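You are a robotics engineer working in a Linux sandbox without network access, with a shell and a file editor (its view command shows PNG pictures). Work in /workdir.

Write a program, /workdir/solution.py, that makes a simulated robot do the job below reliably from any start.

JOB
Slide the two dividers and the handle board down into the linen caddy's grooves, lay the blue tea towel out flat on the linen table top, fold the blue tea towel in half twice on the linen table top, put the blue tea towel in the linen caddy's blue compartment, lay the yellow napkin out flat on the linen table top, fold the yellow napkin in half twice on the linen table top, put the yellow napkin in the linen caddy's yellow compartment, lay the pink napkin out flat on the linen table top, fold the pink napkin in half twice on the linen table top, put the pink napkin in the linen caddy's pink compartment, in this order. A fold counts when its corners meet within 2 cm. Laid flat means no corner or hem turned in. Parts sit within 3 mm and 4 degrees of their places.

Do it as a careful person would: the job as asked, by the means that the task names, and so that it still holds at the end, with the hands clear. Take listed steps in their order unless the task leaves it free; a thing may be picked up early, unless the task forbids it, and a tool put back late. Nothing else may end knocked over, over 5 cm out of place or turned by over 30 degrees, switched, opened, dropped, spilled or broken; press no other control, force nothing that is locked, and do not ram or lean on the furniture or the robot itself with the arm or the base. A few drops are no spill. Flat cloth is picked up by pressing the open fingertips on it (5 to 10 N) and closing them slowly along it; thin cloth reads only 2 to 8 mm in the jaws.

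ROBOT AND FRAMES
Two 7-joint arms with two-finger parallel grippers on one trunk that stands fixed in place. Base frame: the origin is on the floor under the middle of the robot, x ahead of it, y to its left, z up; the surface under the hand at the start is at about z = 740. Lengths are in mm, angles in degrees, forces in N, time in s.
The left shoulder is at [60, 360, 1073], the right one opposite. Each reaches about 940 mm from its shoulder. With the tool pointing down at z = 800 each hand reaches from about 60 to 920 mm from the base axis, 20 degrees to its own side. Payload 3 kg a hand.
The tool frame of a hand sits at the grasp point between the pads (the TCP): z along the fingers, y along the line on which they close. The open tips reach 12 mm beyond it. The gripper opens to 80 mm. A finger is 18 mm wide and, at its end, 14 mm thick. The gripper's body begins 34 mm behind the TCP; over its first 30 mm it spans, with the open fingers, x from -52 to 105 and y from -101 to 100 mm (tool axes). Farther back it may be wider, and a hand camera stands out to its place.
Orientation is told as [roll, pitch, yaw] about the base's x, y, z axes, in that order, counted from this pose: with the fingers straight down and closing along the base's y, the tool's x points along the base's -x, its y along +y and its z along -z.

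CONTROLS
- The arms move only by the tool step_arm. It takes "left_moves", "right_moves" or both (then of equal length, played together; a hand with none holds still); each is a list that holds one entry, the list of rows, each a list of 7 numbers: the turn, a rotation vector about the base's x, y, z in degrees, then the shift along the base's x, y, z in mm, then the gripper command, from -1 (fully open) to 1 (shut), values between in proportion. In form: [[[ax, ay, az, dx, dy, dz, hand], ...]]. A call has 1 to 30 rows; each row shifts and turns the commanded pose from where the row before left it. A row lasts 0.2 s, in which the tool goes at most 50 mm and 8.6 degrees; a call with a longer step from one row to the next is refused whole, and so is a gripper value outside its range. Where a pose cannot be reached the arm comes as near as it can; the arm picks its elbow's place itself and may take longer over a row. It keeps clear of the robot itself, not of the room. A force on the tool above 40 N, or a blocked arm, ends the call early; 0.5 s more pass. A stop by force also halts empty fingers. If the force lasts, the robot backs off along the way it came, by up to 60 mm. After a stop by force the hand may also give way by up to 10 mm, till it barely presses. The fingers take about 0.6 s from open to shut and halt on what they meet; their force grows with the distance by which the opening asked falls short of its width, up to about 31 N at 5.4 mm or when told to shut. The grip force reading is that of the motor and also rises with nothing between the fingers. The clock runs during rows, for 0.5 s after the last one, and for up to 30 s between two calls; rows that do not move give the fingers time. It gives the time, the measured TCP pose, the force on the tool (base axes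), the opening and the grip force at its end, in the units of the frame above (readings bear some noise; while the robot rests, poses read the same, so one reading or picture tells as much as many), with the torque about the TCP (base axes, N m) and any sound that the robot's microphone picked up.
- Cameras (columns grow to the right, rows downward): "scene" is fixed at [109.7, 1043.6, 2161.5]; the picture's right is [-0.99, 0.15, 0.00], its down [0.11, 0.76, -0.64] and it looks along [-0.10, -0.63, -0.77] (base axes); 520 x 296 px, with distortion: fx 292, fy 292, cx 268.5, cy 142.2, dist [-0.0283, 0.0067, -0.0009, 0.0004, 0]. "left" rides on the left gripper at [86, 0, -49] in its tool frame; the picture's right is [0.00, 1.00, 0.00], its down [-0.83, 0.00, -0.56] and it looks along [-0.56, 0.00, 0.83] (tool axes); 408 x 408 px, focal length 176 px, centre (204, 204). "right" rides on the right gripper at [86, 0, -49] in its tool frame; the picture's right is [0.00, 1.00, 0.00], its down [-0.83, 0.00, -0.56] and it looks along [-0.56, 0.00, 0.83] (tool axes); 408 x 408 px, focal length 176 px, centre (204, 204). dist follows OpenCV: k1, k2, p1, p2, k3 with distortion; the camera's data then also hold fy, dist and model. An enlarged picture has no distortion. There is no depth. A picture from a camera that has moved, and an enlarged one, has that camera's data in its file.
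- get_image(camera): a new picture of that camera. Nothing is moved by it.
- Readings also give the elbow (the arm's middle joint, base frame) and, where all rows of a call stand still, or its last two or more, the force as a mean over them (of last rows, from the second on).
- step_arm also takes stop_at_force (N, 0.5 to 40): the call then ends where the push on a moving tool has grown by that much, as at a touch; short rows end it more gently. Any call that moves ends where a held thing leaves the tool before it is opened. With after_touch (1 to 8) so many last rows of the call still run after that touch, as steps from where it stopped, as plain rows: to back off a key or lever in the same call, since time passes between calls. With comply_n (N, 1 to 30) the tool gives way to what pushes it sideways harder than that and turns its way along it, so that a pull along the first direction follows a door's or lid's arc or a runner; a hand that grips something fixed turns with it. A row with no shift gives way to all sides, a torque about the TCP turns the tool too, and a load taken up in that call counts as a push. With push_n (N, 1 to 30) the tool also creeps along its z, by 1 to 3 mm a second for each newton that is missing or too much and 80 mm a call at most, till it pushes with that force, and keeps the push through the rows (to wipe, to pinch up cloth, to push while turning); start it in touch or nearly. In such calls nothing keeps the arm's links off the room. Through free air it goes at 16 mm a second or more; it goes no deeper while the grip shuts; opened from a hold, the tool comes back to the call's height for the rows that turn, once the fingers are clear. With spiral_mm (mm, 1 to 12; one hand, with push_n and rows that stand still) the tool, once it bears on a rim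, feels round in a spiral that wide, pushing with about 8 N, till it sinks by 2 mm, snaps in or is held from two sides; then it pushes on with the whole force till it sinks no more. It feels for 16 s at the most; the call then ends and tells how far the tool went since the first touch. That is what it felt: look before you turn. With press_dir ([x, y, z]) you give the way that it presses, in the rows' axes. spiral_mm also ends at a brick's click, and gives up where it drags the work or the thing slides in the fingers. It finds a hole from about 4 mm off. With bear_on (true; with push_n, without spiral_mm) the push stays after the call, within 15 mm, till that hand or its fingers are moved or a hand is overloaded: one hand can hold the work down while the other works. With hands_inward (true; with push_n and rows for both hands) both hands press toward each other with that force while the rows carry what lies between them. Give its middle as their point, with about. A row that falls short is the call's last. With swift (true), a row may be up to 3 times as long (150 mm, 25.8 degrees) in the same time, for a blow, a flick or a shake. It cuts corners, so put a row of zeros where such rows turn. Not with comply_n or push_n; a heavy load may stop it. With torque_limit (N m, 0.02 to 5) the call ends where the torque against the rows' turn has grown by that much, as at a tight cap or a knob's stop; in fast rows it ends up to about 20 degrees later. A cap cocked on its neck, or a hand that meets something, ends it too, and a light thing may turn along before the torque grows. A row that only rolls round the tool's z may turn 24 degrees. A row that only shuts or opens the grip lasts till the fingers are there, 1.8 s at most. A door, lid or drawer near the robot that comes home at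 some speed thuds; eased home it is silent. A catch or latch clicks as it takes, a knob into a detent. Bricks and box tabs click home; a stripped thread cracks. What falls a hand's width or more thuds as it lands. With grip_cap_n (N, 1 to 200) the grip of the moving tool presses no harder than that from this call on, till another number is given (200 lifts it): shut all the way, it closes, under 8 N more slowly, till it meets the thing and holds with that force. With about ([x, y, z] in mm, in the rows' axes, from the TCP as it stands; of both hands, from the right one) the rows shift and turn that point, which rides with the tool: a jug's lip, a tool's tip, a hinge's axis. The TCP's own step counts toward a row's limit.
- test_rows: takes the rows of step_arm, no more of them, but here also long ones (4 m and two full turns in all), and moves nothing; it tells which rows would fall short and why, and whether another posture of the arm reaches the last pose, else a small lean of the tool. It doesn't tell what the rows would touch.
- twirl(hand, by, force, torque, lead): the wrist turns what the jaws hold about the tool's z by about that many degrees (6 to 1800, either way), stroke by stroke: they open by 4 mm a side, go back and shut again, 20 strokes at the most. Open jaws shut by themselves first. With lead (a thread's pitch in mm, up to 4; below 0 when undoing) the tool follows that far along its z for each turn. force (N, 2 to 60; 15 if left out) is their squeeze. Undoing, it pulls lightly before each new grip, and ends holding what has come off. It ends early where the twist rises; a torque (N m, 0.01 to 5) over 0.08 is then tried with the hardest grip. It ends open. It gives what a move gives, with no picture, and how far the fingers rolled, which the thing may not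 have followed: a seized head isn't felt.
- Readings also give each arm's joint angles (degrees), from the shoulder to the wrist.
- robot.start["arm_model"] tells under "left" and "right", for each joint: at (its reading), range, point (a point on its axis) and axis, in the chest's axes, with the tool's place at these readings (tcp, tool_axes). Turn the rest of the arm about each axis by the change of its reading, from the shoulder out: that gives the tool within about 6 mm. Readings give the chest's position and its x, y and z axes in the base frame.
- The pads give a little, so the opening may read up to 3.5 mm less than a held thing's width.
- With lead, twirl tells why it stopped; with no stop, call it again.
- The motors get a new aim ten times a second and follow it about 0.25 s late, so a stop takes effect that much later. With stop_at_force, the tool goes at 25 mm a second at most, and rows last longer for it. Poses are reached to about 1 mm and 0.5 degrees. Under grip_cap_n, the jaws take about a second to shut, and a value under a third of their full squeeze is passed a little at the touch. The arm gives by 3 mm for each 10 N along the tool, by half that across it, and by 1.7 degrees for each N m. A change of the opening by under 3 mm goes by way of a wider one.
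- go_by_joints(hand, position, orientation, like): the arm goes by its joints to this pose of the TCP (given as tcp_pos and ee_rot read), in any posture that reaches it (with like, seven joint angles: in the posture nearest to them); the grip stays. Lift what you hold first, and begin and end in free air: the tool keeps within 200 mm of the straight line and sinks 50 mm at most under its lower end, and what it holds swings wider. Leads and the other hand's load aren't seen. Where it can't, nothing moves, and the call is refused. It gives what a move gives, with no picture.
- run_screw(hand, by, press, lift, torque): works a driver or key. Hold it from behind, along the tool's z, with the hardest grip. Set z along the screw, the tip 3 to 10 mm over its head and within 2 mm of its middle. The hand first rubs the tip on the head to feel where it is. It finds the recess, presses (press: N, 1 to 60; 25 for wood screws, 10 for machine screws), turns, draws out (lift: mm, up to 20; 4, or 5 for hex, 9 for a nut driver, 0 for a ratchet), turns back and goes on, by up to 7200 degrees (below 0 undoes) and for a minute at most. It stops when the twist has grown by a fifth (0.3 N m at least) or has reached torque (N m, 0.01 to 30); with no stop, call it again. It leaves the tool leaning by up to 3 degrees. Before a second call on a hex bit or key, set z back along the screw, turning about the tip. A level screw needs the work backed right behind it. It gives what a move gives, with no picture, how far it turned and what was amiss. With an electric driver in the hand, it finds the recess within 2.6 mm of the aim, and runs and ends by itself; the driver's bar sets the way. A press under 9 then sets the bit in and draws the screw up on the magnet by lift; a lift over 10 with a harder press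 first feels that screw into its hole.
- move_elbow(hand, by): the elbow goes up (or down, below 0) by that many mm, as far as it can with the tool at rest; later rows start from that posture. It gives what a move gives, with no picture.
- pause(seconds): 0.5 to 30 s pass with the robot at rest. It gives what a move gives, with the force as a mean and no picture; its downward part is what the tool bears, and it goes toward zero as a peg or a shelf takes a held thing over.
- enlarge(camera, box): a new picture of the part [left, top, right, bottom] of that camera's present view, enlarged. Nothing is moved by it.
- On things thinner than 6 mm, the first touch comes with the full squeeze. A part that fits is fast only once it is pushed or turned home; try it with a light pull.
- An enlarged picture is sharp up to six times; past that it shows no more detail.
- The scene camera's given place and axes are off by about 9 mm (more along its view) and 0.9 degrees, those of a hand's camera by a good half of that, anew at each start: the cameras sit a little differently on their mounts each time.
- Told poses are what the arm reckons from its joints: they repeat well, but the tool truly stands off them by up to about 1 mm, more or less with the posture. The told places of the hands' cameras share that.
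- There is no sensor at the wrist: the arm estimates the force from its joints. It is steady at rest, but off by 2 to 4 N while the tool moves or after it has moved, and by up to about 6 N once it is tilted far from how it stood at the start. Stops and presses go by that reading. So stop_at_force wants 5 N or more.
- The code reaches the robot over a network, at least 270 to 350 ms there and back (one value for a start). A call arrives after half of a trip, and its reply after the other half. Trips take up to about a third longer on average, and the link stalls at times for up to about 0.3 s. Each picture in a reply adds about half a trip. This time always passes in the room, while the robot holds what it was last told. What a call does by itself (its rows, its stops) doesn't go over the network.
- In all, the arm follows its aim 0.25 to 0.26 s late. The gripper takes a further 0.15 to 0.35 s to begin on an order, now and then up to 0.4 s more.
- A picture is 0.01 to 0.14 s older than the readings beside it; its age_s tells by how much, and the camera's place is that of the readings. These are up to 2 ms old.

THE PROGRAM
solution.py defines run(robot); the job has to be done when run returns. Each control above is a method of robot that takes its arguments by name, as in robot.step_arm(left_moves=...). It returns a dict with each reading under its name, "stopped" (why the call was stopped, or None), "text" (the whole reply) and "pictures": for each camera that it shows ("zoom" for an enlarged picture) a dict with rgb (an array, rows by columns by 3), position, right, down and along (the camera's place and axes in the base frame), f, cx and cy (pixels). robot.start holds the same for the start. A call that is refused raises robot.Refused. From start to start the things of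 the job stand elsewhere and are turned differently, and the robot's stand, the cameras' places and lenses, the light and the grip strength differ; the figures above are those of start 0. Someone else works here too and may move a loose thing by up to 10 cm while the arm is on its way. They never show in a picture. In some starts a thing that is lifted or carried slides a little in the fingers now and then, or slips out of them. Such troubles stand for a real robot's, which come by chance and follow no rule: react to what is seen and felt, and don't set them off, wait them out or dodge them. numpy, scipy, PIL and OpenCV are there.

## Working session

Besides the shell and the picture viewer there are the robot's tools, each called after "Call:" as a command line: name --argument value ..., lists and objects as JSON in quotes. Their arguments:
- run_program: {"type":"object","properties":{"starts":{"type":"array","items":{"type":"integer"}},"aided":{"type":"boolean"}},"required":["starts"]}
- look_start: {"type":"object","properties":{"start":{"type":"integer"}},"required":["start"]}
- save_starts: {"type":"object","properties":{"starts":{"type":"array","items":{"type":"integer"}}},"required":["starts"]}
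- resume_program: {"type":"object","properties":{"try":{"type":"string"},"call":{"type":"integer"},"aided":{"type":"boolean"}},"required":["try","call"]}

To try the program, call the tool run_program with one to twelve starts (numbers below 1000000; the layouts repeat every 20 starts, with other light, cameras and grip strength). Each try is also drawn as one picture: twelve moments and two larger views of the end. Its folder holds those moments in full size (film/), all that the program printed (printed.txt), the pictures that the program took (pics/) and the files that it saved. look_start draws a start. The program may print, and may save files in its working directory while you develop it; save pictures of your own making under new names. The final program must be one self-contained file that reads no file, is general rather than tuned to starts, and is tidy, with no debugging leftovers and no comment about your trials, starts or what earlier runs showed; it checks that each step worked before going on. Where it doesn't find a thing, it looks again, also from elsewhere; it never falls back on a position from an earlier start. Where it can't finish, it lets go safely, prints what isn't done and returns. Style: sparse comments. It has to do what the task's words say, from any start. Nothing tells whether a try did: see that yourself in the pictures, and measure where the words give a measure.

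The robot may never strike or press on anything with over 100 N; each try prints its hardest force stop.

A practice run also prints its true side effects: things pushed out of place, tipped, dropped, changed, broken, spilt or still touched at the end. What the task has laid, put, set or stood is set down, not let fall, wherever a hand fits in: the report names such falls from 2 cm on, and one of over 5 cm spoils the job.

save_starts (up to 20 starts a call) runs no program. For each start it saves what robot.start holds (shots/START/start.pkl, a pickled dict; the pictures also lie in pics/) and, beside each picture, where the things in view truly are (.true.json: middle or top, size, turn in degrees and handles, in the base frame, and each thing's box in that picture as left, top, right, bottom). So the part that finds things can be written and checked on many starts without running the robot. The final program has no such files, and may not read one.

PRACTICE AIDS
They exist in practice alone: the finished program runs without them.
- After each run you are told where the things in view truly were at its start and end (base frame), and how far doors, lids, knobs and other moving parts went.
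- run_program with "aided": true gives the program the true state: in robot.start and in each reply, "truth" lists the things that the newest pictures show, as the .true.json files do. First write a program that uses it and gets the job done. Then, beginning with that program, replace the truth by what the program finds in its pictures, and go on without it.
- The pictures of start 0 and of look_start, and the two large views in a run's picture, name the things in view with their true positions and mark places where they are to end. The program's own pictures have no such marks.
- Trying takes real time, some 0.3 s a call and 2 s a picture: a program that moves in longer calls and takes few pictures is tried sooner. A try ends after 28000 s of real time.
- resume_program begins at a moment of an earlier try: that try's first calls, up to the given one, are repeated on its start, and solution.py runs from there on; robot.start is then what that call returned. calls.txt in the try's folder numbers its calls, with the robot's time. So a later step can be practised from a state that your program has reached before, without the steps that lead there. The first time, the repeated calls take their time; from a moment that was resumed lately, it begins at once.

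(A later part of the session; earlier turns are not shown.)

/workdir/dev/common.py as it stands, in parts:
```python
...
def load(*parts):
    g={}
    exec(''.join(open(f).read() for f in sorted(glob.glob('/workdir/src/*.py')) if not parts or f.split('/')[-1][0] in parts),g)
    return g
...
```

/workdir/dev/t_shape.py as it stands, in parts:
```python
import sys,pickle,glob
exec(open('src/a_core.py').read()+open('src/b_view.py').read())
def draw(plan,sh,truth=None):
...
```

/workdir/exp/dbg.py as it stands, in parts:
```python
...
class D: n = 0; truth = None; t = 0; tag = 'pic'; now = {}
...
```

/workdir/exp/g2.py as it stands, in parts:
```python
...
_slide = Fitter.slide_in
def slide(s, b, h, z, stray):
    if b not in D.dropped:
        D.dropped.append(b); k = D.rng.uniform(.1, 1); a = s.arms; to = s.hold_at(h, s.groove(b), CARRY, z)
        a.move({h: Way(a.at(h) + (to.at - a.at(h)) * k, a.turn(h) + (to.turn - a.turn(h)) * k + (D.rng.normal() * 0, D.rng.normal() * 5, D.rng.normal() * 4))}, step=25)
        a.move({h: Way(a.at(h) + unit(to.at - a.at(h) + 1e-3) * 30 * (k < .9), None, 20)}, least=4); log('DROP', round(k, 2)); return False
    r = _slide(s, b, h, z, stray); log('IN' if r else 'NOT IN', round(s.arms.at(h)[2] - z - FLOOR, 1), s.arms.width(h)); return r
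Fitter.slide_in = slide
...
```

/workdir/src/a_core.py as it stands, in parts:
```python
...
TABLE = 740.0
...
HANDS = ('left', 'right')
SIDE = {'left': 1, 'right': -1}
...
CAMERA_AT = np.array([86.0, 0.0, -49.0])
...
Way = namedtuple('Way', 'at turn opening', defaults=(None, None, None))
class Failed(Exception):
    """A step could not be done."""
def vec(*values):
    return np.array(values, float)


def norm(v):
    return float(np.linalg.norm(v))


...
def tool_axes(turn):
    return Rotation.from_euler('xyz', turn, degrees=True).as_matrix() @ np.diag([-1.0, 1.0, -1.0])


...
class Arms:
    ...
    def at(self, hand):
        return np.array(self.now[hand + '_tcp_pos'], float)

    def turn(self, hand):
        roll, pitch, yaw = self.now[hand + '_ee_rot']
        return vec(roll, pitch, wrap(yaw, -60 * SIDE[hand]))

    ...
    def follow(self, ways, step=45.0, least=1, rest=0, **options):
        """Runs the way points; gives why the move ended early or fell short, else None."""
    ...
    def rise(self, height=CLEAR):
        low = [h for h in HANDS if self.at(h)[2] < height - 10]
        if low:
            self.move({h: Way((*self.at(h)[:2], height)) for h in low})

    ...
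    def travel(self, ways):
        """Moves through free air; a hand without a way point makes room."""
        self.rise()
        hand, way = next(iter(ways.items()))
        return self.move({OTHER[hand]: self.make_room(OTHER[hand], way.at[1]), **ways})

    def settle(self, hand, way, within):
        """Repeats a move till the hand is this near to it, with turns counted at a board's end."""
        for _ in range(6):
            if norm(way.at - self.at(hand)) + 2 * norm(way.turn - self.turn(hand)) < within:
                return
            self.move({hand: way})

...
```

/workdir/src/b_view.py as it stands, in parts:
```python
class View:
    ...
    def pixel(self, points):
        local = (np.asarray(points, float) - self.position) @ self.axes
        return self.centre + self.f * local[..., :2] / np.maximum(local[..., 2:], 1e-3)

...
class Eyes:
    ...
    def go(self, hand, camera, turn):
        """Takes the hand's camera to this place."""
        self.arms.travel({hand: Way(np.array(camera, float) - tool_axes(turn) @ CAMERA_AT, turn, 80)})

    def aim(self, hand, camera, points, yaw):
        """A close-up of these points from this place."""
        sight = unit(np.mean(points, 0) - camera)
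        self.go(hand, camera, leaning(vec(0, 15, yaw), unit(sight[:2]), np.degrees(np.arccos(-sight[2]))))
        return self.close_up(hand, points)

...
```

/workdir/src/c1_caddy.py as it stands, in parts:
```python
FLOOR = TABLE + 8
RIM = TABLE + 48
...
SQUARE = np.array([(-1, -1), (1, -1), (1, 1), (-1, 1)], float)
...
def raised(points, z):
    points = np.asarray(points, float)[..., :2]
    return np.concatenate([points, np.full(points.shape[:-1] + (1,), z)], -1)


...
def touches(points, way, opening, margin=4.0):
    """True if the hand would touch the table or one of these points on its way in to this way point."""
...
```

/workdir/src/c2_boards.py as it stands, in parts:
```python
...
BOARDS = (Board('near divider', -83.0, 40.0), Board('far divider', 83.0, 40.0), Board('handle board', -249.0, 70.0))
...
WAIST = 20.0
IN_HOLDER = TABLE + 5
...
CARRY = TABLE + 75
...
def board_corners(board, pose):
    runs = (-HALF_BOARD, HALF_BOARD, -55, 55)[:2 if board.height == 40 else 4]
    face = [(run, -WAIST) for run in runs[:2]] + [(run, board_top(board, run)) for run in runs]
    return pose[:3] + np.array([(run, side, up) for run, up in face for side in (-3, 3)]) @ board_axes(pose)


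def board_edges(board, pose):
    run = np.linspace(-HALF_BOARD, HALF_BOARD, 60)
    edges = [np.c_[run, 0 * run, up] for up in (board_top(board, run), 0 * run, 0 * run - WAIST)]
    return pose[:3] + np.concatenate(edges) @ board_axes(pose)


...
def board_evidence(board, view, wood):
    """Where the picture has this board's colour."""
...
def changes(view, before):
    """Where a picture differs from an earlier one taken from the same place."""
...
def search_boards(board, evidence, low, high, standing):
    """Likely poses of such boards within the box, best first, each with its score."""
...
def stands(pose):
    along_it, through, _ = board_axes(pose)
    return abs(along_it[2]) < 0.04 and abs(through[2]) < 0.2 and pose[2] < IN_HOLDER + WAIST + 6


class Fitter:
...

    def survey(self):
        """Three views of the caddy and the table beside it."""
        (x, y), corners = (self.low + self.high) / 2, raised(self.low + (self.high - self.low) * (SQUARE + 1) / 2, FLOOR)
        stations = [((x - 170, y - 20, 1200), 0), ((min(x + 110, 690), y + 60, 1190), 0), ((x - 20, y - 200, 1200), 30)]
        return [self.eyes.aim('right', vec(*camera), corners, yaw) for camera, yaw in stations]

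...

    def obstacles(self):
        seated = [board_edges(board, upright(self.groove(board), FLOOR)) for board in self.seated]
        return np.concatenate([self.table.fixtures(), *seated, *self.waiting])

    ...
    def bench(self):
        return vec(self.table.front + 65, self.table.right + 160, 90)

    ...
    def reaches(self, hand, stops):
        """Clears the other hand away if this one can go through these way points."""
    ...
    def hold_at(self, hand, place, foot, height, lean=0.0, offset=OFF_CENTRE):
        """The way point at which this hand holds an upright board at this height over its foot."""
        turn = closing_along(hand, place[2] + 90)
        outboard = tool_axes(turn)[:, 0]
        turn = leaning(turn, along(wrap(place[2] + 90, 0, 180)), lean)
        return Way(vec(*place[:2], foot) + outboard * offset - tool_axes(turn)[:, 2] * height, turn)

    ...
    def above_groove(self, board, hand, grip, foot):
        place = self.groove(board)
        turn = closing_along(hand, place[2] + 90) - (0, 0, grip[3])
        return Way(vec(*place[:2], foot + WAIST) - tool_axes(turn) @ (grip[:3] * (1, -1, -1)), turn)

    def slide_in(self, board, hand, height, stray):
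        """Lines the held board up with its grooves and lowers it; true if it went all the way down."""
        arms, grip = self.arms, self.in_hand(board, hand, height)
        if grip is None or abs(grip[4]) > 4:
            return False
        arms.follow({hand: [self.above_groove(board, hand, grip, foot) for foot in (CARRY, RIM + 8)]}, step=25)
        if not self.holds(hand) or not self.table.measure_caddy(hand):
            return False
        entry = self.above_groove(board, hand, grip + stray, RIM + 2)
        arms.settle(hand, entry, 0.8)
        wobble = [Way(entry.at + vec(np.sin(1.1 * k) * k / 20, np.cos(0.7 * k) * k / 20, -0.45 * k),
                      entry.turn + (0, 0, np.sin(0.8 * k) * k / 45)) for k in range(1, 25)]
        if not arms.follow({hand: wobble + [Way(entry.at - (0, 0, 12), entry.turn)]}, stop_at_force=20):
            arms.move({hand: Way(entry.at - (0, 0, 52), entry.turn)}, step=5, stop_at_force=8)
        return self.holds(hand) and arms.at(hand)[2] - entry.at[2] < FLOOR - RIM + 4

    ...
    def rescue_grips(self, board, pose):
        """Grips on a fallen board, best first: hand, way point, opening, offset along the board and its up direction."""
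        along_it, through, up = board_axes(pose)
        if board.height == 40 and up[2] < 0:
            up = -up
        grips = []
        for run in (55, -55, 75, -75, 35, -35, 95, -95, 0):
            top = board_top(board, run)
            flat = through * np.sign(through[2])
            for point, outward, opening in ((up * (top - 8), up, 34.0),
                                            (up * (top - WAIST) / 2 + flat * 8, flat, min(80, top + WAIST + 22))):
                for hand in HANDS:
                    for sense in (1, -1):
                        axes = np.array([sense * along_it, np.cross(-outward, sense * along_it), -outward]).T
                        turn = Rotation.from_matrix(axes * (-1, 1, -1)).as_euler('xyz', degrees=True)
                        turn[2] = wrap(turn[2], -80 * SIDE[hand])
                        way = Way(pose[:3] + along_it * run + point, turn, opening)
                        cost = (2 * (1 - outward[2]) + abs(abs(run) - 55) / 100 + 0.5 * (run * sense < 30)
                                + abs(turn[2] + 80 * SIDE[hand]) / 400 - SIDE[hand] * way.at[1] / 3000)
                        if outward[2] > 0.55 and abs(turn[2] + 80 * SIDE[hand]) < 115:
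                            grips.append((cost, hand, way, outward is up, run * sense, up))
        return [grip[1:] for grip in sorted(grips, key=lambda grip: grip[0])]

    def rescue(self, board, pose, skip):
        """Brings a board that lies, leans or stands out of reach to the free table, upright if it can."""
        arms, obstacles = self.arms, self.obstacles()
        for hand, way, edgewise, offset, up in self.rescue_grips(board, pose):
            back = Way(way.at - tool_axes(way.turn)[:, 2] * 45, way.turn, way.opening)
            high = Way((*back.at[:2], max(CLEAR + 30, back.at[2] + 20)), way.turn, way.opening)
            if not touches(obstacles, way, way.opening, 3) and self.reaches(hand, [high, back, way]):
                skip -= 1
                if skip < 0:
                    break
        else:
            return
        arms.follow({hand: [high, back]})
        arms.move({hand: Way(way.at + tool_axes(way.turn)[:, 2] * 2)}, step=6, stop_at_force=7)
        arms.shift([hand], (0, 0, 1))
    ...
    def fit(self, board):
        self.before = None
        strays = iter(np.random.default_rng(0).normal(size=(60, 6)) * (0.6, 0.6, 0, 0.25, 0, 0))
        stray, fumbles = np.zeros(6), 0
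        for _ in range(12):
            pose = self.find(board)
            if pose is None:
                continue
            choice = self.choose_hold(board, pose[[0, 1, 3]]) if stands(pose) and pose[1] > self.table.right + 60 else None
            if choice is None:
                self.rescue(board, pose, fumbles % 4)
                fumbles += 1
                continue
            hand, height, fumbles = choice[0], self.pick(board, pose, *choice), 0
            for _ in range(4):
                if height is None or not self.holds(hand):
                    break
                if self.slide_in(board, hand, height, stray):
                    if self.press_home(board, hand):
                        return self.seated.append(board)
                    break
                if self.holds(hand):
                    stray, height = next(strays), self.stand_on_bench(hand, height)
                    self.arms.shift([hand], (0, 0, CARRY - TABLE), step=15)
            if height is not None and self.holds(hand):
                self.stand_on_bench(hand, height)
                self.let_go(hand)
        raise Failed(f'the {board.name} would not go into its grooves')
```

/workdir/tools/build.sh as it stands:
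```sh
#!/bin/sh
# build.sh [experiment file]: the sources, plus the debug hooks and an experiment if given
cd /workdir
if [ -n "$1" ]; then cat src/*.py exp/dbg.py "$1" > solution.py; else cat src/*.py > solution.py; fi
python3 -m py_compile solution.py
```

View /workdir/view/a.png

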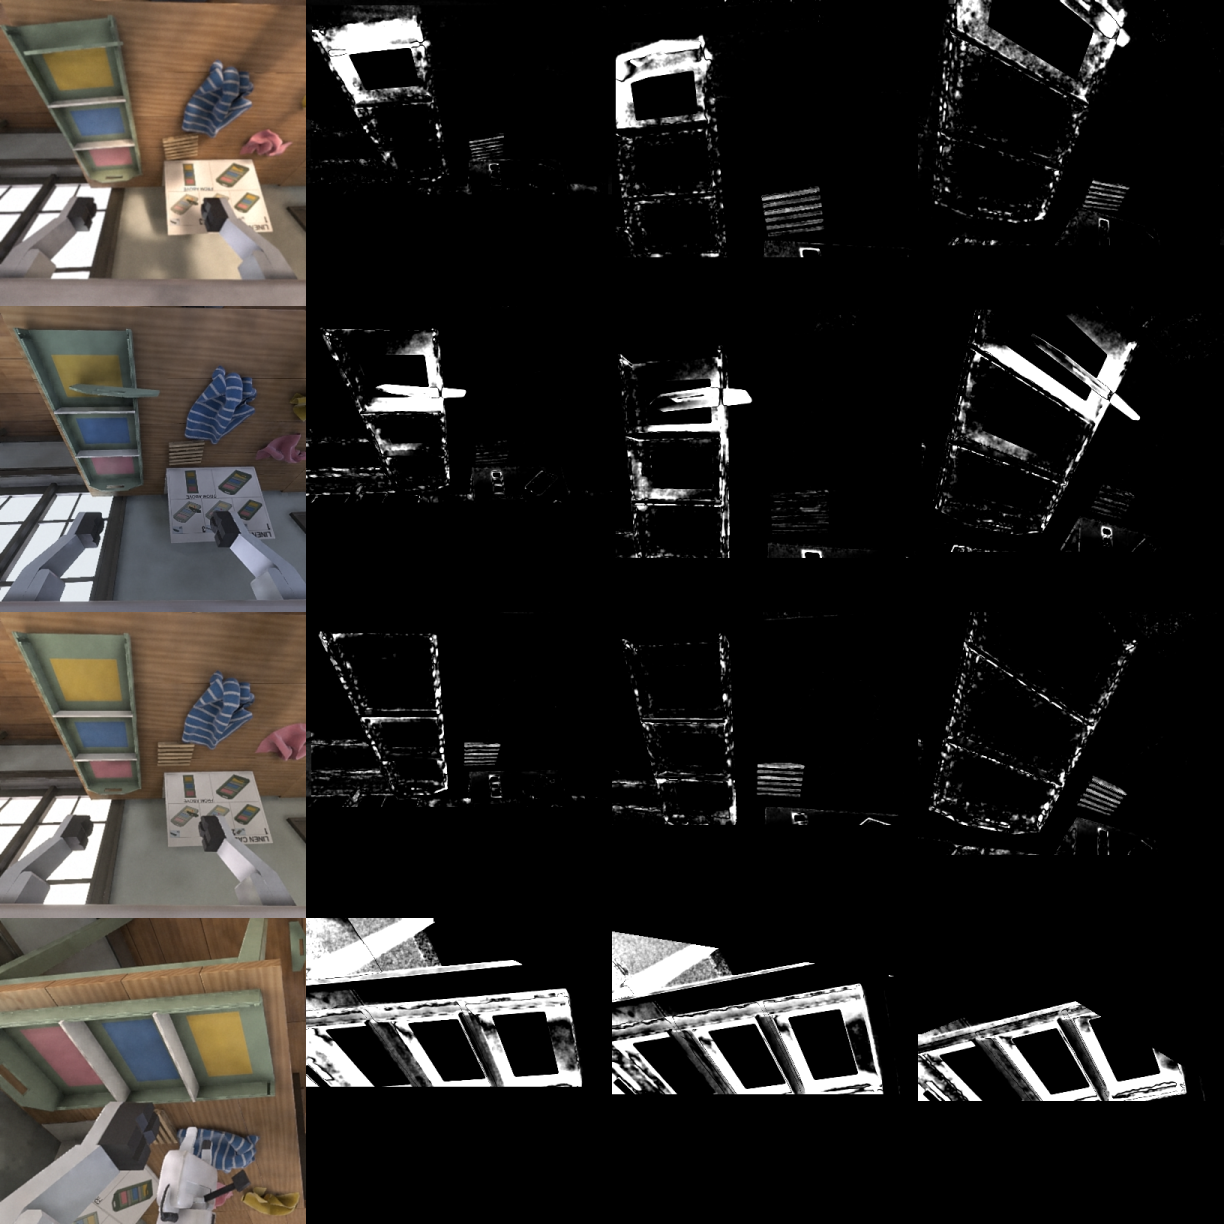

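```bash
cd /workdir; python3 - <<'E'
s=open('src/a_core.py').read()
s=s.replace('''    def settle(self, hand, way, within):''','''    def off(self, hand, way):
        """How far the hand is from a way point, a degree counting as 2 mm."""
        twist = Rotation.from_matrix(tool_axes(way.turn) @ tool_axes(self.turn(hand)).T).magnitude()
        return norm(way.at - self.at(hand)) + 2 * np.degrees(twist)

    def unwind(self, hand):
        """Takes an empty hand's arm back to the posture it began in."""
        start = self.robot.start
        self.rise(TABLE + 300)
        try:
            self.now.update(self.robot.go_by_joints(hand=hand, position=start[hand + '_tcp_pos'],
                                                    orientation=start[hand + '_ee_rot'], like=start[hand + '_joint angles']))
        except self.robot.Refused:
            pass

    def settle(self, hand, way, within):''')
s=s.replace('''        """Repeats a move till the hand is this near to it, with turns counted at a board's end."""
        for _ in range(6):
            if norm(way.at - self.at(hand)) + 2 * norm(way.turn - self.turn(hand)) < within:''','''        """Repeats a move till the hand is this near to it."""
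        for _ in range(6):
            if self.off(hand, way) < within:''')
open('src/a_core.py','w').write(s)
s=open('src/b_view.py').read()
s=s.replace('''        self.arms.travel({hand: Way(np.array(camera, float) - tool_axes(turn) @ CAMERA_AT, turn, 80)})''','''        way = Way(np.array(camera, float) - tool_axes(turn) @ CAMERA_AT, turn, 80)
        self.arms.travel({hand: way})
        if self.arms.off(hand, way) > 70:
            self.arms.unwind(hand)
            self.arms.travel({hand: way})''')
open('src/b_view.py','w').write(s)
s=open('src/c2_boards.py').read()
def rep(a,b):
    global s
    assert a in s,a
    s=s.replace(a,b)
rep("abs(along_it[2]) < 0.04 and abs(through[2]) < 0.2 and pose[2] < IN_HOLDER + WAIST + 6","abs(along_it[2]) < 0.07 and abs(through[2]) < 0.2 and pose[2] < IN_HOLDER + WAIST + 7")
a=s.index('    def survey(self):'); b=s.index('    def obstacles(self):')
s=s[:a]+'''    def survey(self, aside):
        """Three views of the caddy and the table beside it."""
        x, y = (self.low + self.high) / 2
        corners = raised(self.low + (self.high - self.low) * (SQUARE + 1) / 2, FLOOR)
        stations = [((x - 170, y - 20, 1200), 0), ((min(x + 110, 640), min(y + 60, -100), 1170), 0), ((x - 20, y - 200, 1200), 30)]
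        return [self.eyes.aim('right', vec(*camera) + aside, corners, yaw) for camera, yaw in stations]

    def evidence(self, board, views):
        return [(view, board_evidence(board, view, self.eyes.wood['right'])) for view in views]

    def beside_caddy(self, board, views, standing=True):
        """The poses of the boards of this kind that are not yet in the caddy, nearest first."""
        evidence, found = self.evidence(board, views), []
        for _ in range(2 if board is BOARDS[0] else 1):
            best = search_boards(board, evidence, (self.low[0], self.table.right + 60), self.high, standing)[:1]
            if best and best[0][0] > (0.4 if standing else 0.6):
                found.append(best[0][1])
                for view, image in evidence:
                    outline = cv2.convexHull(view.pixel(board_corners(board, found[-1])).astype(np.int32))
                    cv2.fillConvexPoly(image, outline, 0)
                    cv2.polylines(image, [outline], True, 0, 3)
        return sorted(found, key=lambda pose: pose[0])

    def find(self, board):
        """The board's pose: where the scene has changed since its first sight, or else beside the caddy."""
        views = self.survey((0, 0, 0))
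        if self.before is not None:
            evidence = [(view, image * changes(view, before))
                        for (view, image), before in zip(self.evidence(board, views), self.before)]
            best = search_boards(board, evidence, self.low, self.high, False)[:1]
            if best and best[0][0] > 0.37:
                return best[0][1]
        found = self.beside_caddy(board, views)
        if found and self.before is None:
            self.before, self.waiting = views, [board_edges(board, pose) for pose in found[1:]]
            if board is not BOARDS[-1]:
                self.waiting += [board_edges(BOARDS[-1], pose) for pose in self.beside_caddy(BOARDS[-1], views)]
        for aside in ((-40, 130, -30), (-90, -70, -60)):
            if not found:
                views = self.survey(aside)
                found = self.beside_caddy(board, views) or self.beside_caddy(board, views, False)
        if not found:
            raise Failed(f'the {board.name} is not to be seen')
        return found[0]

'''+s[b:]
rep("        return vec(self.table.front + 65, self.table.right + 160, 90)","        return vec(self.table.front + 175, self.table.right + 120, 0)")
rep("""        arms.follow({hand: [self.above_groove(board, hand, grip, foot) for foot in (CARRY, RIM + 8)]}, step=25)
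""","""        high, low = (self.above_groove(board, hand, grip, foot) for foot in (CARRY, RIM + 8))
        inland = vec(max(0, self.table.front + 140 - high.at[0]), 0, 0)
        arms.follow({hand: [Way(high.at + inland, high.turn), Way(low.at + inland * 0.6 + (0, 0, 4)), low]}, step=25)
""")
rep("""(up * (top - WAIST) / 2 + flat * 8, flat, min(80, top + WAIST + 22))):
                for hand in HANDS:
""","""(up * (top - WAIST) / 2 + flat * 8, flat, min(80, top + WAIST + 22))):
                for hand in HANDS if outward[2] > 0.55 else ():
""")
rep("if outward[2] > 0.55 and abs(turn[2] + 80 * SIDE[hand]) < 115:","if abs(turn[2] + 80 * SIDE[hand]) < 115:")
rep("""            if not touches(obstacles, way, way.opening, 3) and self.reaches(hand, [high, back, way]):""","""            bench = self.hold_at(hand, self.bench(), CARRY, 30, 0, offset)
            if not touches(obstacles, way, way.opening, 3) and self.reaches(hand, [high, back, way, high, bench]):""")
rep("""            if pose is None:
                continue
            choice""","""            choice""")
open('src/c2_boards.py','w').write(s)
s=open('exp/g2.py').read()
rep("    if b not in D.dropped:","    if b not in D.dropped and D.rng.random() < .6:")
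rep("    r = _slide(","    D.dropped.append(b); r = _slide(")
open('exp/g2.py','w').write(s)
E
tools/build.sh exp/g2.py
```

```text
(no output)
```

Call:
run_program --starts '[101,104,106,109,110,118]' --aided true

```text
start 101: the program ran to its end; ended at 201 s after 111 calls; force stops 0; side effects: none; picture: runs/019_start101/film.png
truly, at the start (base frame, mm): caddy handle board middle [721.0, -40.0, 780.0], turned -77.0 degrees; white divider middle [646.0, -56.0, 765.0], turned -77.0 degrees; white divider middle [684.0, -48.0, 765.0], turned -77.0 degrees; blue tea towel middle [499.0, 57.0, 756.0], its own corners [[465.0, 111.0, 741.0], [382.0, 19.0, 741.0], [577.0, 15.0, 741.0], [522.0, 183.0, 741.0]], 40% lying open; linen table top top [624.0, 39.0, 740.0], turned -90.0 degrees; linen caddy's blue compartment top [576.0, -345.0, 748.0], turned -90.0 degrees; yellow napkin middle [414.0, 425.0, 755.0], its own corners [[342.0, 514.0, 741.0], [320.0, 363.0, 741.0], [446.0, 358.0, 744.0], [522.0, 471.0, 743.0]], 36% lying open; linen caddy's yellow compartment top [410.0, -345.0, 748.0], turned -90.0 degrees; pink napkin middle [687.0, 336.0, 755.0], its own corners [[675.0, 449.0, 741.0], [702.0, 384.0, 741.0], [739.0, 240.0, 741.0], [637.0, 363.0, 741.0]], 31% lying open; linen caddy's pink compartment top [742.0, -345.0, 748.0], turned -90.0 degrees; linen caddy middle [576.0, -345.0, 779.0], turned -90.0 degrees; slotted holder middle [684.0, -48.0, 748.0], turned -77.0 degrees; caddy leaflet middle [868.0, 100.0, 873.0], turned -90.0 degrees
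truly, at the end (base frame, mm): caddy handle board middle [327.0, -345.0, 783.0], turned -90.0 degrees; white divider middle [492.0, -344.0, 768.0], turned -90.0 degrees; white divider middle [658.0, -345.0, 768.0], turned -90.0 degrees; blue tea towel middle [499.0, 57.0, 756.0], its own corners [[465.0, 111.0, 741.0], [382.0, 19.0, 741.0], [578.0, 15.0, 741.0], [522.0, 183.0, 741.0]], 40% lying open; linen table top top [624.0, 39.0, 740.0], turned -90.0 degrees; linen caddy's blue compartment top [575.0, -345.0, 748.0], turned -90.0 degrees; yellow napkin middle [414.0, 425.0, 755.0], its own corners [[342.0, 514.0, 741.0], [320.0, 363.0, 741.0], [446.0, 358.0, 744.0], [522.0, 471.0, 743.0]], 36% lying open; linen caddy's yellow compartment top [409.0, -345.0, 748.0], turned -90.0 degrees; pink napkin middle [687.0, 336.0, 755.0], its own corners [[675.0, 449.0, 741.0], [702.0, 384.0, 741.0], [739.0, 240.0, 741.0], [637.0, 363.0, 741.0]], 31% lying open; linen caddy's pink compartment top [741.0, -345.0, 748.0], turned -90.0 degrees; linen caddy middle [575.0, -345.0, 779.0], turned -90.0 degrees; slotted holder middle [686.0, -47.0, 748.0], turned -79.0 degrees

start 104: the program ran to its end; ended at 486 s after 261 calls; force stops 0; side effects: none; picture: runs/019_start104/film.png
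truly, at the start (base frame, mm): caddy handle board middle [771.0, -183.0, 780.0], turned -86.0 degrees; white divider middle [695.0, -189.0, 765.0], turned -86.0 degrees; white divider middle [733.0, -186.0, 765.0], turned -86.0 degrees; blue tea towel middle [549.0, -93.0, 756.0], its own corners [[515.0, -39.0, 741.0], [432.0, -131.0, 741.0], [628.0, -136.0, 741.0], [572.0, 33.0, 741.0]], 41% lying open; linen table top top [674.0, -111.0, 740.0], turned -90.0 degrees; linen caddy's blue compartment top [626.0, -495.0, 748.0], turned -90.0 degrees; yellow napkin middle [477.0, 221.0, 757.0], its own corners [[418.0, 307.0, 741.0], [379.0, 180.0, 741.0], [504.0, 147.0, 741.0], [598.0, 246.0, 741.0]], 31% lying open; linen caddy's yellow compartment top [460.0, -495.0, 748.0], turned -90.0 degrees; pink napkin middle [741.0, 259.0, 757.0], its own corners [[762.0, 384.0, 769.0], [744.0, 314.0, 741.0], [786.0, 149.0, 741.0], [654.0, 245.0, 741.0]], 32% lying open; linen caddy's pink compartment top [792.0, -495.0, 748.0], turned -90.0 degrees; slotted holder middle [733.0, -186.0, 748.0], turned -86.0 degrees; linen caddy middle [626.0, -495.0, 779.0], turned -90.0 degrees
truly, at the end (base frame, mm): caddy handle board middle [375.0, -502.0, 783.0], turned -89.0 degrees; white divider middle [542.0, -499.0, 768.0], turned -89.0 degrees; white divider middle [707.0, -498.0, 768.0], turned -89.0 degrees; blue tea towel middle [549.0, -94.0, 756.0], its own corners [[515.0, -39.0, 741.0], [432.0, -131.0, 741.0], [628.0, -136.0, 741.0], [572.0, 33.0, 741.0]], 41% lying open; linen table top top [674.0, -111.0, 740.0], turned -90.0 degrees; linen caddy's blue compartment top [625.0, -498.0, 748.0], turned -89.0 degrees; yellow napkin middle [477.0, 221.0, 757.0],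 its own corners [[418.0, 307.0, 741.0], [379.0, 180.0, 741.0], [504.0, 147.0, 741.0], [598.0, 246.0, 741.0]], 31% lying open; linen caddy's yellow compartment top [459.0, -500.0, 748.0], turned -89.0 degrees; pink napkin middle [741.0, 259.0, 757.0], its own corners [[762.0, 384.0, 769.0], [744.0, 314.0, 741.0], [786.0, 149.0, 741.0], [654.0, 245.0, 741.0]], 32% lying open; linen caddy's pink compartment top [791.0, -497.0, 748.0], turned -89.0 degrees; linen caddy middle [625.0, -498.0, 779.0], turned -89.0 degrees; slotted holder middle [735.0, -187.0, 748.0], turned -84.0 degrees

start 106: the program ran to its end; ended at 183 s after 99 calls; force stops 0; side effects: none; picture: runs/019_start106/film.png
truly, at the start (base frame, mm): caddy handle board middle [770.0, -196.0, 780.0], turned -98.0 degrees; white divider middle [695.0, -185.0, 765.0], turned -98.0 degrees; white divider middle [732.0, -190.0, 765.0], turned -98.0 degrees; blue tea towel middle [550.0, -94.0, 756.0], its own corners [[515.0, -39.0, 741.0], [432.0, -131.0, 741.0], [628.0, -136.0, 741.0], [572.0, 33.0, 741.0]], 41% lying open; linen table top top [674.0, -111.0, 740.0], turned -90.0 degrees; linen caddy's blue compartment top [626.0, -495.0, 748.0], turned -90.0 degrees; yellow napkin middle [457.0, 201.0, 758.0], its own corners [[363.0, 270.0, 763.0], [369.0, 144.0, 741.0], [491.0, 135.0, 744.0], [544.0, 285.0, 742.0]], 34% lying open; linen caddy's yellow compartment top [460.0, -495.0, 748.0], turned -90.0 degrees; pink napkin middle [725.0, 250.0, 757.0], its own corners [[764.0, 358.0, 743.0], [742.0, 293.0, 741.0], [707.0, 106.0, 741.0], [652.0, 273.0, 741.0]], 33% lying open; linen caddy's pink compartment top [792.0, -495.0, 748.0], turned -90.0 degrees; linen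 caddy middle [626.0, -495.0, 779.0], turned -90.0 degrees; slotted holder middle [732.0, -190.0, 748.0], turned -98.0 degrees; caddy leaflet middle [922.0, -67.0, 873.0], turned -91.0 degrees
truly, at the end (base frame, mm): caddy handle board middle [377.0, -495.0, 783.0], turned -90.0 degrees; white divider middle [543.0, -496.0, 768.0], turned -90.0 degrees; white divider middle [709.0, -496.0, 768.0], turned -90.0 degrees; blue tea towel middle [550.0, -94.0, 756.0], its own corners [[515.0, -39.0, 741.0], [432.0, -131.0, 741.0], [628.0, -136.0, 741.0], [572.0, 33.0, 741.0]], 41% lying open; linen table top top [674.0, -111.0, 740.0], turned -90.0 degrees; linen caddy's blue compartment top [626.0, -495.0, 748.0], turned -90.0 degrees; yellow napkin middle [457.0, 201.0, 758.0], its own corners [[363.0, 270.0, 763.0], [369.0, 144.0, 741.0], [491.0, 135.0, 744.0], [544.0, 285.0, 742.0]], 34% lying open; linen caddy's yellow compartment top [460.0, -495.0, 748.0], turned -90.0 degrees; pink napkin middle [725.0, 250.0, 757.0], its own corners [[764.0, 358.0, 743.0], [742.0, 293.0, 741.0], [707.0, 106.0, 741.0], [652.0, 273.0, 741.0]], 33% lying open; linen caddy's pink compartment top [792.0, -495.0, 748.0], turned -90.0 degrees; linen caddy middle [626.0, -495.0, 779.0], turned -90.0 degrees; slotted holder middle [736.0, -189.0, 748.0], turned -100.0 degrees

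start 109: the program ran to its end; ended at 1129 s after 618 calls; force stops 0; side effects: none; picture: runs/019_start109/film.png
truly, at the start (base frame, mm): caddy handle board middle [671.0, 31.0, 780.0], turned -88.0 degrees; white divider middle [595.0, 29.0, 765.0], turned -88.0 degrees; white divider middle [633.0, 30.0, 765.0], turned -88.0 degrees; blue tea towel middle [450.0, 156.0, 756.0], its own corners [[415.0, 211.0, 741.0], [332.0, 119.0, 741.0], [528.0, 114.0, 741.0], [472.0, 283.0, 741.0]], 41% lying open; linen table top top [574.0, 139.0, 740.0], turned -90.0 degrees; linen caddy's blue compartment top [526.0, -245.0, 748.0], turned -90.0 degrees; yellow napkin middle [358.0, 530.0, 757.0], its own corners [[260.0, 586.0, 741.0], [297.0, 460.0, 741.0], [402.0, 467.0, 741.0], [465.0, 592.0, 746.0]], 32% lying open; linen caddy's yellow compartment top [360.0, -245.0, 748.0], turned -90.0 degrees; pink napkin middle [623.0, 498.0, 756.0], its own corners [[675.0, 605.0, 753.0], [643.0, 554.0, 741.0], [635.0, 372.0, 741.0], [568.0, 532.0, 741.0]], 29% lying open; linen caddy's pink compartment top [692.0, -245.0, 748.0], turned -90.0 degrees; slotted holder middle [633.0, 30.0, 748.0], turned -88.0 degrees; caddy leaflet middle [818.0, 200.0, 873.0], turned -90.0 degrees; linen caddy middle [526.0, -245.0, 779.0], turned -90.0 degrees
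truly, at the end (base frame, mm): caddy handle board middle [360.0, -203.0, 805.0], turned -91.0 degrees; white divider middle [444.0, -251.0, 768.0], turned -90.0 degrees; white divider middle [609.0, -250.0, 768.0], turned -90.0 degrees; blue tea towel middle [450.0, 156.0, 756.0], its own corners [[415.0, 211.0, 741.0], [332.0, 119.0, 741.0], [528.0, 114.0, 741.0], [472.0, 283.0, 741.0]], 41% lying open; linen table top top [574.0, 139.0, 740.0], turned -90.0 degrees; linen caddy's blue compartment top [526.0, -250.0, 748.0], turned -90.0 degrees; yellow napkin middle [358.0, 530.0, 757.0], its own corners [[260.0, 586.0, 741.0], [297.0, 460.0, 741.0], [402.0, 467.0, 741.0], [465.0, 592.0, 746.0]], 32% lying open; linen caddy's yellow compartment top [360.0, -250.0, 748.0], turned -90.0 degrees; pink napkin middle [623.0, 498.0, 756.0], its own corners [[675.0, 605.0, 753.0], [643.0, 554.0, 741.0], [635.0, 372.0, 741.0], [568.0, 532.0, 741.0]], 29% lying open; linen caddy's pink compartment top [692.0, -249.0, 748.0], turned -90.0 degrees; linen caddy middle [526.0, -250.0, 779.0], turned -90.0 degrees; slotted holder middle [633.0, 30.0, 748.0], turned -88.0 degrees

start 110: the program ran to its end; ended at 423 s after 282 calls; force stops 0; side effects: none; picture: runs/019_start110/film.png
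truly, at the start (base frame, mm): caddy handle board middle [865.0, -122.0, 780.0], turned -88.0 degrees; white divider middle [789.0, -124.0, 765.0], turned -88.0 degrees; white divider middle [827.0, -123.0, 765.0], turned -88.0 degrees; blue tea towel middle [650.0, 6.0, 756.0], its own corners [[615.0, 61.0, 741.0], [532.0, -31.0, 741.0], [728.0, -36.0, 741.0], [672.0, 133.0, 741.0]], 41% lying open; linen table top top [774.0, -11.0, 740.0], turned -90.0 degrees; linen caddy's blue compartment top [726.0, -395.0, 748.0], turned -90.0 degrees; yellow napkin middle [543.0, 402.0, 755.0], its own corners [[449.0, 477.0, 742.0], [441.0, 372.0, 741.0], [556.0, 316.0, 741.0], [667.0, 415.0, 746.0]], 36% lying open; linen caddy's yellow compartment top [560.0, -395.0, 748.0], turned -90.0 degrees; pink napkin middle [783.0, 343.0, 756.0], its own corners [[772.0, 457.0, 742.0], [792.0, 372.0, 741.0], [817.0, 223.0, 741.0], [707.0, 372.0, 741.0]], 36% lying open; linen caddy's pink compartment top [892.0, -395.0, 748.0], turned -90.0 degrees
truly, at the end (base frame, mm): caddy handle board middle [871.0, -122.0, 780.0], turned -88.0 degrees; white divider middle [643.0, -396.0, 768.0], turned -90.0 degrees; white divider middle [809.0, -395.0, 768.0], turned -90.0 degrees; blue tea towel middle [650.0, 6.0, 756.0], its own corners [[615.0, 61.0, 741.0], [532.0, -31.0, 741.0], [728.0, -36.0, 741.0], [672.0, 133.0, 741.0]], 41% lying open; linen table top top [774.0, -11.0, 740.0], turned -90.0 degrees; linen caddy's blue compartment top [726.0, -395.0, 748.0], turned -90.0 degrees; yellow napkin middle [543.0, 402.0, 755.0], its own corners [[449.0, 477.0, 742.0], [441.0, 372.0, 741.0], [556.0, 316.0, 741.0], [667.0, 415.0, 746.0]], 36% lying open; linen caddy's yellow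 compartment top [560.0, -395.0, 748.0], turned -90.0 degrees; pink napkin middle [783.0, 343.0, 756.0], its own corners [[772.0, 457.0, 742.0], [792.0, 372.0, 741.0], [817.0, 223.0, 741.0], [707.0, 372.0, 741.0]], 36% lying open; linen caddy's pink compartment top [892.0, -395.0, 748.0], turned -90.0 degrees; linen caddy middle [726.0, -395.0, 779.0], turned -90.0 degrees; slotted holder middle [828.0, -124.0, 748.0], turned -88.0 degrees

start 118: the program ran to its end; ended at 451 s after 253 calls; force stops 0; side effects: none; picture: runs/019_start118/film.png
truly, at the start (base frame, mm): caddy handle board middle [768.0, 90.0, 780.0], turned -94.0 degrees; white divider middle [693.0, 95.0, 765.0], turned -94.0 degrees; white divider middle [730.0, 92.0, 765.0], turned -94.0 degrees; blue tea towel middle [550.0, 156.0, 756.0], its own corners [[515.0, 211.0, 741.0], [432.0, 119.0, 741.0], [628.0, 114.0, 741.0], [572.0, 283.0, 741.0]], 41% lying open; linen table top top [674.0, 139.0, 740.0], turned -90.0 degrees; linen caddy's blue compartment top [626.0, -245.0, 748.0], turned -90.0 degrees; yellow napkin middle [460.0, 501.0, 756.0], its own corners [[370.0, 579.0, 745.0], [357.0, 465.0, 741.0], [484.0, 418.0, 750.0], [582.0, 534.0, 747.0]], 34% lying open; linen caddy's yellow compartment top [460.0, -245.0, 748.0], turned -90.0 degrees; pink napkin middle [710.0, 506.0, 756.0], its own corners [[682.0, 604.0, 749.0], [719.0, 546.0, 741.0], [745.0, 449.0, 741.0], [673.0, 540.0, 741.0]], 27% lying open; linen caddy's pink compartment top [792.0, -245.0, 748.0], turned -90.0 degrees; linen caddy middle [626.0, -245.0, 779.0], turned -90.0 degrees; slotted holder middle [730.0, 92.0, 748.0], turned -94.0 degrees
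truly, at the end (base frame, mm): caddy handle board middle [374.0, -246.0, 783.0], turned -91.0 degrees; white divider middle [540.0, -247.0, 768.0], turned -91.0 degrees; white divider middle [706.0, -249.0, 768.0], turned -91.0 degrees; blue tea towel middle [550.0, 156.0, 755.0], its own corners [[515.0, 211.0, 741.0], [432.0, 119.0, 741.0], [630.0, 113.0, 741.0], [572.0, 283.0, 741.0]], 41% lying open; linen table top top [674.0, 139.0, 740.0], turned -90.0 degrees; linen caddy's blue compartment top [623.0, -248.0, 748.0], turned -91.0 degrees; yellow napkin middle [460.0, 501.0, 756.0], its own corners [[370.0, 579.0, 745.0], [357.0, 465.0, 741.0], [484.0, 418.0, 750.0], [582.0, 534.0, 747.0]], 34% lying open; linen caddy's yellow compartment top [457.0, -246.0, 748.0], turned -91.0 degrees; pink napkin middle [710.0, 506.0, 756.0], its own corners [[682.0, 604.0, 749.0], [719.0, 546.0, 741.0], [745.0, 449.0, 741.0], [673.0, 540.0, 741.0]], 27% lying open; linen caddy's pink compartment top [789.0, -250.0, 748.0], turned -91.0 degrees; linen caddy middle [623.0, -248.0, 779.0], turned -91.0 degrees
```

```bash
cd /workdir; for s in 109; do echo == $s; grep -v -e ' pre ' -e 'let go' runs/019_start$s/log.txt | sed 's/np.float64//; s/array//' | cut -c7-125 | head -64; done; echo == 110;  grep -v -e 'let go' runs/019_start110/log.txt | sed 's/np.float64//; s/array//'| cut -c7-125 | tail -22|head -9; grep -h 'NOT IN' runs/019*/log.txt | cut -c13- | tr '\n' ';'
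```

```text
== 109
  23] layout 9 [0.8 0.8 0.2] -3.7 1150
  34] find 9 [595.3  28.2 765.   92.    0.    0. ] err (([ 0.3, -0.8,  0. ]), -88.0, 0) wait 2
  39] ('right', 39.0, 0)
  54] DROP 0.71
  64] find 13 [ 489.2 -176.4  794.    88.5  -11.7    0. ] err (([1.2, 0.6, 2. ]), -92.0, 12) wait 2
  86] bench 33.1
  98] find 16 [397.8  -0.1 764.7   0.1   1.6  -0.6] err (([-0.2, -1.1,  4.7]), 180.0, 0) wait 2
 101] ('right', (30.0), 0)
 112] held 28 [-45.1  -0.9 -10.8  -0.   -0.4   0. ]
 116] caddy True [0.9 1.8 0.2]
 125] NOT IN 22.1 5.6
 134] bench 29.6
 136] held 27 [-45.8  -0.5  -9.6  -0.1  -0.4   0. ]
 140] caddy True [1.2 1.3 0.1]
 154] NOT IN 22.8 5.6
 163] bench 28.5
 165] held 28 [-46.1  -0.3  -8.5  -0.   -0.5   0. ]
 169] caddy True [1.2 0.3 0.3]
 183] NOT IN 23.5 5.6
 192] bench 28.1
 194] held 26 [-46.2  -0.4  -8.1  -0.1  -0.3   0. ]
 198] caddy True [ 0.2 -1.1  0.3]
 212] NOT IN 22.9 5.6
 221] bench 27.0
 228] bench 27.2
 241] find 28 [397.3  -0.1 764.5   0.4   1.3  -1. ] err (([-1.7, -1.1,  4.5]), 180.0, 0) wait 2
 245] ('right', (30.0), 0)
 256] held 28 [-45.6  -0.3 -10.3  -0.   -0.2   0. ]
 261] caddy True [ 0.3 -1.   0.3]
 276] IN -0.5 5.6
 289] home True
 299] find 34 [633.   32.3 765.   92.1   0.    0. ] err (([-0. ,  2.3,  0. ]), -88.0, 0) wait 1
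 303] ('right', 39.0, 0)
 317] DROP 0.31
 326] find 38 [624.4 -57.8 796.9 -87.7  -6.1   0.6] err (([-1.6, -0.8,  3.9]), -90.0, 8) wait 1
 347] bench 32.8
 360] find 41 [ 401.8   -0.3  763.5 -179.6   -1.6    1.1] err (([-1.2, -0.3,  3.5]), 180.0, 0) wait 1
 363] ('right', (30.0), 0)
 374] held 26 [-44.7  -0.3  -9.4  -0.   -0.    0. ]
 379] caddy True [ 0.4 -1.6  0.3]
 393] NOT IN 33.2 5.6
 402] bench 29.4
 404] held 28 [-44.3  -0.3  -9.4  -0.   -0.3   0. ]
 409] caddy True [ 0.4 -1.4  0.3]
 422] NOT IN 32.6 5.6
 432] bench 29.7
 434] held 28 [-44.3  -0.5  -9.7  -0.   -0.2   0.1]
 438] caddy True [ 0.4 -1.4  0.3]
 451] NOT IN 31.4 5.6
 461] bench 29.3
 462] held 27 [-44.2  -0.8  -9.3  -0.   -0.3   0.1]
 467] caddy True [ 0.3 -1.7  0.4]
 481] NOT IN 33.5 5.6
 491] bench 29.3
 498] bench 29.1
 510] find 53 [ 397.1   -0.6  764.1 -179.4   -0.8    0.8] err (([-1.9, -0.6,  4.1]), -180.0, 0) wait 1
 513] ('right', (30.0), 0)
 523] held 28 [-45.3  -0.9 -10.4  -0.1  -0.1   0. ]
 528] caddy True [ 0.6 -1.7  0.3]
 542] NOT IN 32.5 5.6
 551] bench 30.1
 553] held 28 [-45.5  -0.4 -10.1  -0.   -0.3   0. ]
 558] caddy True [ 0.4 -1.6  0.3]
 572] NOT IN 33.1 5.6
== 110
 269] find 38 [ 864.3 -116.9  765.   -88.6    0.     0. ] err (([-6.7,  3.1,  0. ]), -88.0, 10) wait 0
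 275] ('right', 69.0, 8)
 278] pre 24 [ 867.  -119.2  -85.4]
 294] find 42 [ 851.8 -137.1  824.8   56.8   44.   -96.8] err (([-32.4, -10. ,  43.6]), -88.0, 10) wait 0
 304] find 45 [ 872.  -148.   798.2 -100.4  -18.9   20.4] err (([ -3.4, -22.6,  31.5]), -88.0, 10) wait 0
 314] find 48 [ 864.4 -117.3  765.    91.7    0.     0. ] err (([-6.6,  2.7,  0. ]), -88.0, 10) wait 0
 320] ('right', 69.0, 8)
 323] pre 21 [ 867.5 -119.    94.6]
 338] find 52 [ 864.3 -119.5  765.    91.6    0.     0. ] err (([-6.7,  1.5,  0. ]), -88.0, 10) wait 0
NOT IN 22.4 5.8;NOT IN 27.6 5.8;NOT IN 10.7 5.8;NOT IN 23.4 5.8;NOT IN 22.1 5.6;NOT IN 22.8 5.6;NOT IN 23.5 5.6;NOT IN 22.9 5.6;NOT IN 33.2 5.6;NOT IN 32.6 5.6;NOT IN 31.4 5.6;NOT IN 33.5 5.6;NOT IN 32.5 5.6;NOT IN 33.1 5.6;NOT IN 32.8 5.6;NOT IN 32.2 5.6;NOT IN 24.0 5.6;NOT IN 22.9 5.6;NOT IN 33.7 5.6;NOT IN 33.0 5.6;NOT IN 18.8 5.6;NOT IN 23.4 5.6;NOT IN 23.6 5.3;NOT IN 23.5 5.1;NOT IN 23.7 5.1;
```

```bash
cd /workdir; python3 - <<'E'
import pickle,glob,cv2,numpy as np
fo=sorted(glob.glob('runs/019_start109/p*_over.pkl')); ims=[]
for f in fo[:2]+fo[4:7]+fo[-1:]:
    p=pickle.load(open(f,'rb')); s=p['state']; print(f[-13:],s['right_tcp_pos'],s['right_ee_rot'],[(t['centre'],t['yaw'],t['tilt']) for t in p['truth'] if t['name'] in('white divider','linen caddy')])
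    ims.append(cv2.resize(p['rgb'][70:170,160:250,::-1],None,fx=2.5,fy=2.5,interpolation=cv2.INTER_CUBIC))
p=pickle.load(open(fo[5],'rb'))
top=np.hstack(ims); big=cv2.resize(p['rgb'][60:380,:,::-1],None,fx=1.6,fy=1.6,interpolation=cv2.INTER_CUBIC)
cv2.imwrite('view/a.png',np.vstack([top,np.pad(big,((0,0),(0,top.shape[1]-big.shape[1]),(0,0)))]))
E
grep -n . runs/019_start109/calls.txt | sed -n 50,62p | cut -c1-170
```

```text
p019_over.pkl [444.9, -289.6, 826.8] [0.2, -0.1, 90.2] [([445.0, -247.0, 816.0], -90.0, 0), ([633.0, 30.0, 765.0], -88.0, 0), ([526.0, -245.0, 779.0], -90.0, 0)]
p021_over.pkl [445.2, -289.2, 826.6] [0.0, 0.1, 89.7] [([445.0, -245.0, 817.0], -90.0, 0), ([633.0, 30.0, 765.0], -88.0, 0), ([526.0, -245.0, 779.0], -90.0, 0)]
p031_over.pkl [443.5, -291.8, 827.4] [-0.4, 0.0, 90.0] [([444.0, -249.0, 817.0], -90.0, 0), ([633.0, 30.0, 765.0], -88.0, 0), ([525.0, -248.0, 779.0], -90.0, 0)]
p044_over.pkl [609.8, -291.2, 825.8] [-0.3, -0.1, 90.2] [([443.0, -249.0, 768.0], -90.0, 0), ([610.0, -249.0, 816.0], -90.0, 0), ([525.0, -248.0, 779.0], -90.0, 0)]
p046_over.pkl [609.3, -291.5, 825.2] [-0.2, -0.2, 90.0] [([443.0, -249.0, 768.0], -90.0, 0), ([609.0, -249.0, 816.0], -90.0, 0), ([525.0, -248.0, 779.0], -90.0, 0)]
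p084_over.pkl [610.1, -293.6, 825.3] [-0.5, 0.2, 89.8] [([444.0, -250.0, 768.0], -90.0, 0), ([610.0, -251.0, 816.0], -90.0, 1), ([526.0, -249.0, 779.0], -90.0, 0)]
50:50 95.3 s step_arm
51:51 95.6 s enlarge
52:52 98.0 s step_arm
53:53 98.3 s enlarge
54:54 100.1 s test_rows
55:55 101.1 s step_arm
56:56 104.2 s step_arm
57:57 104.6 s enlarge
58:58 105.8 s step_arm
59:59 107.7 s step_arm
60:60 109.1 s step_arm
61:61 111.5 s step_arm
62:62 111.9 s enlarge
```

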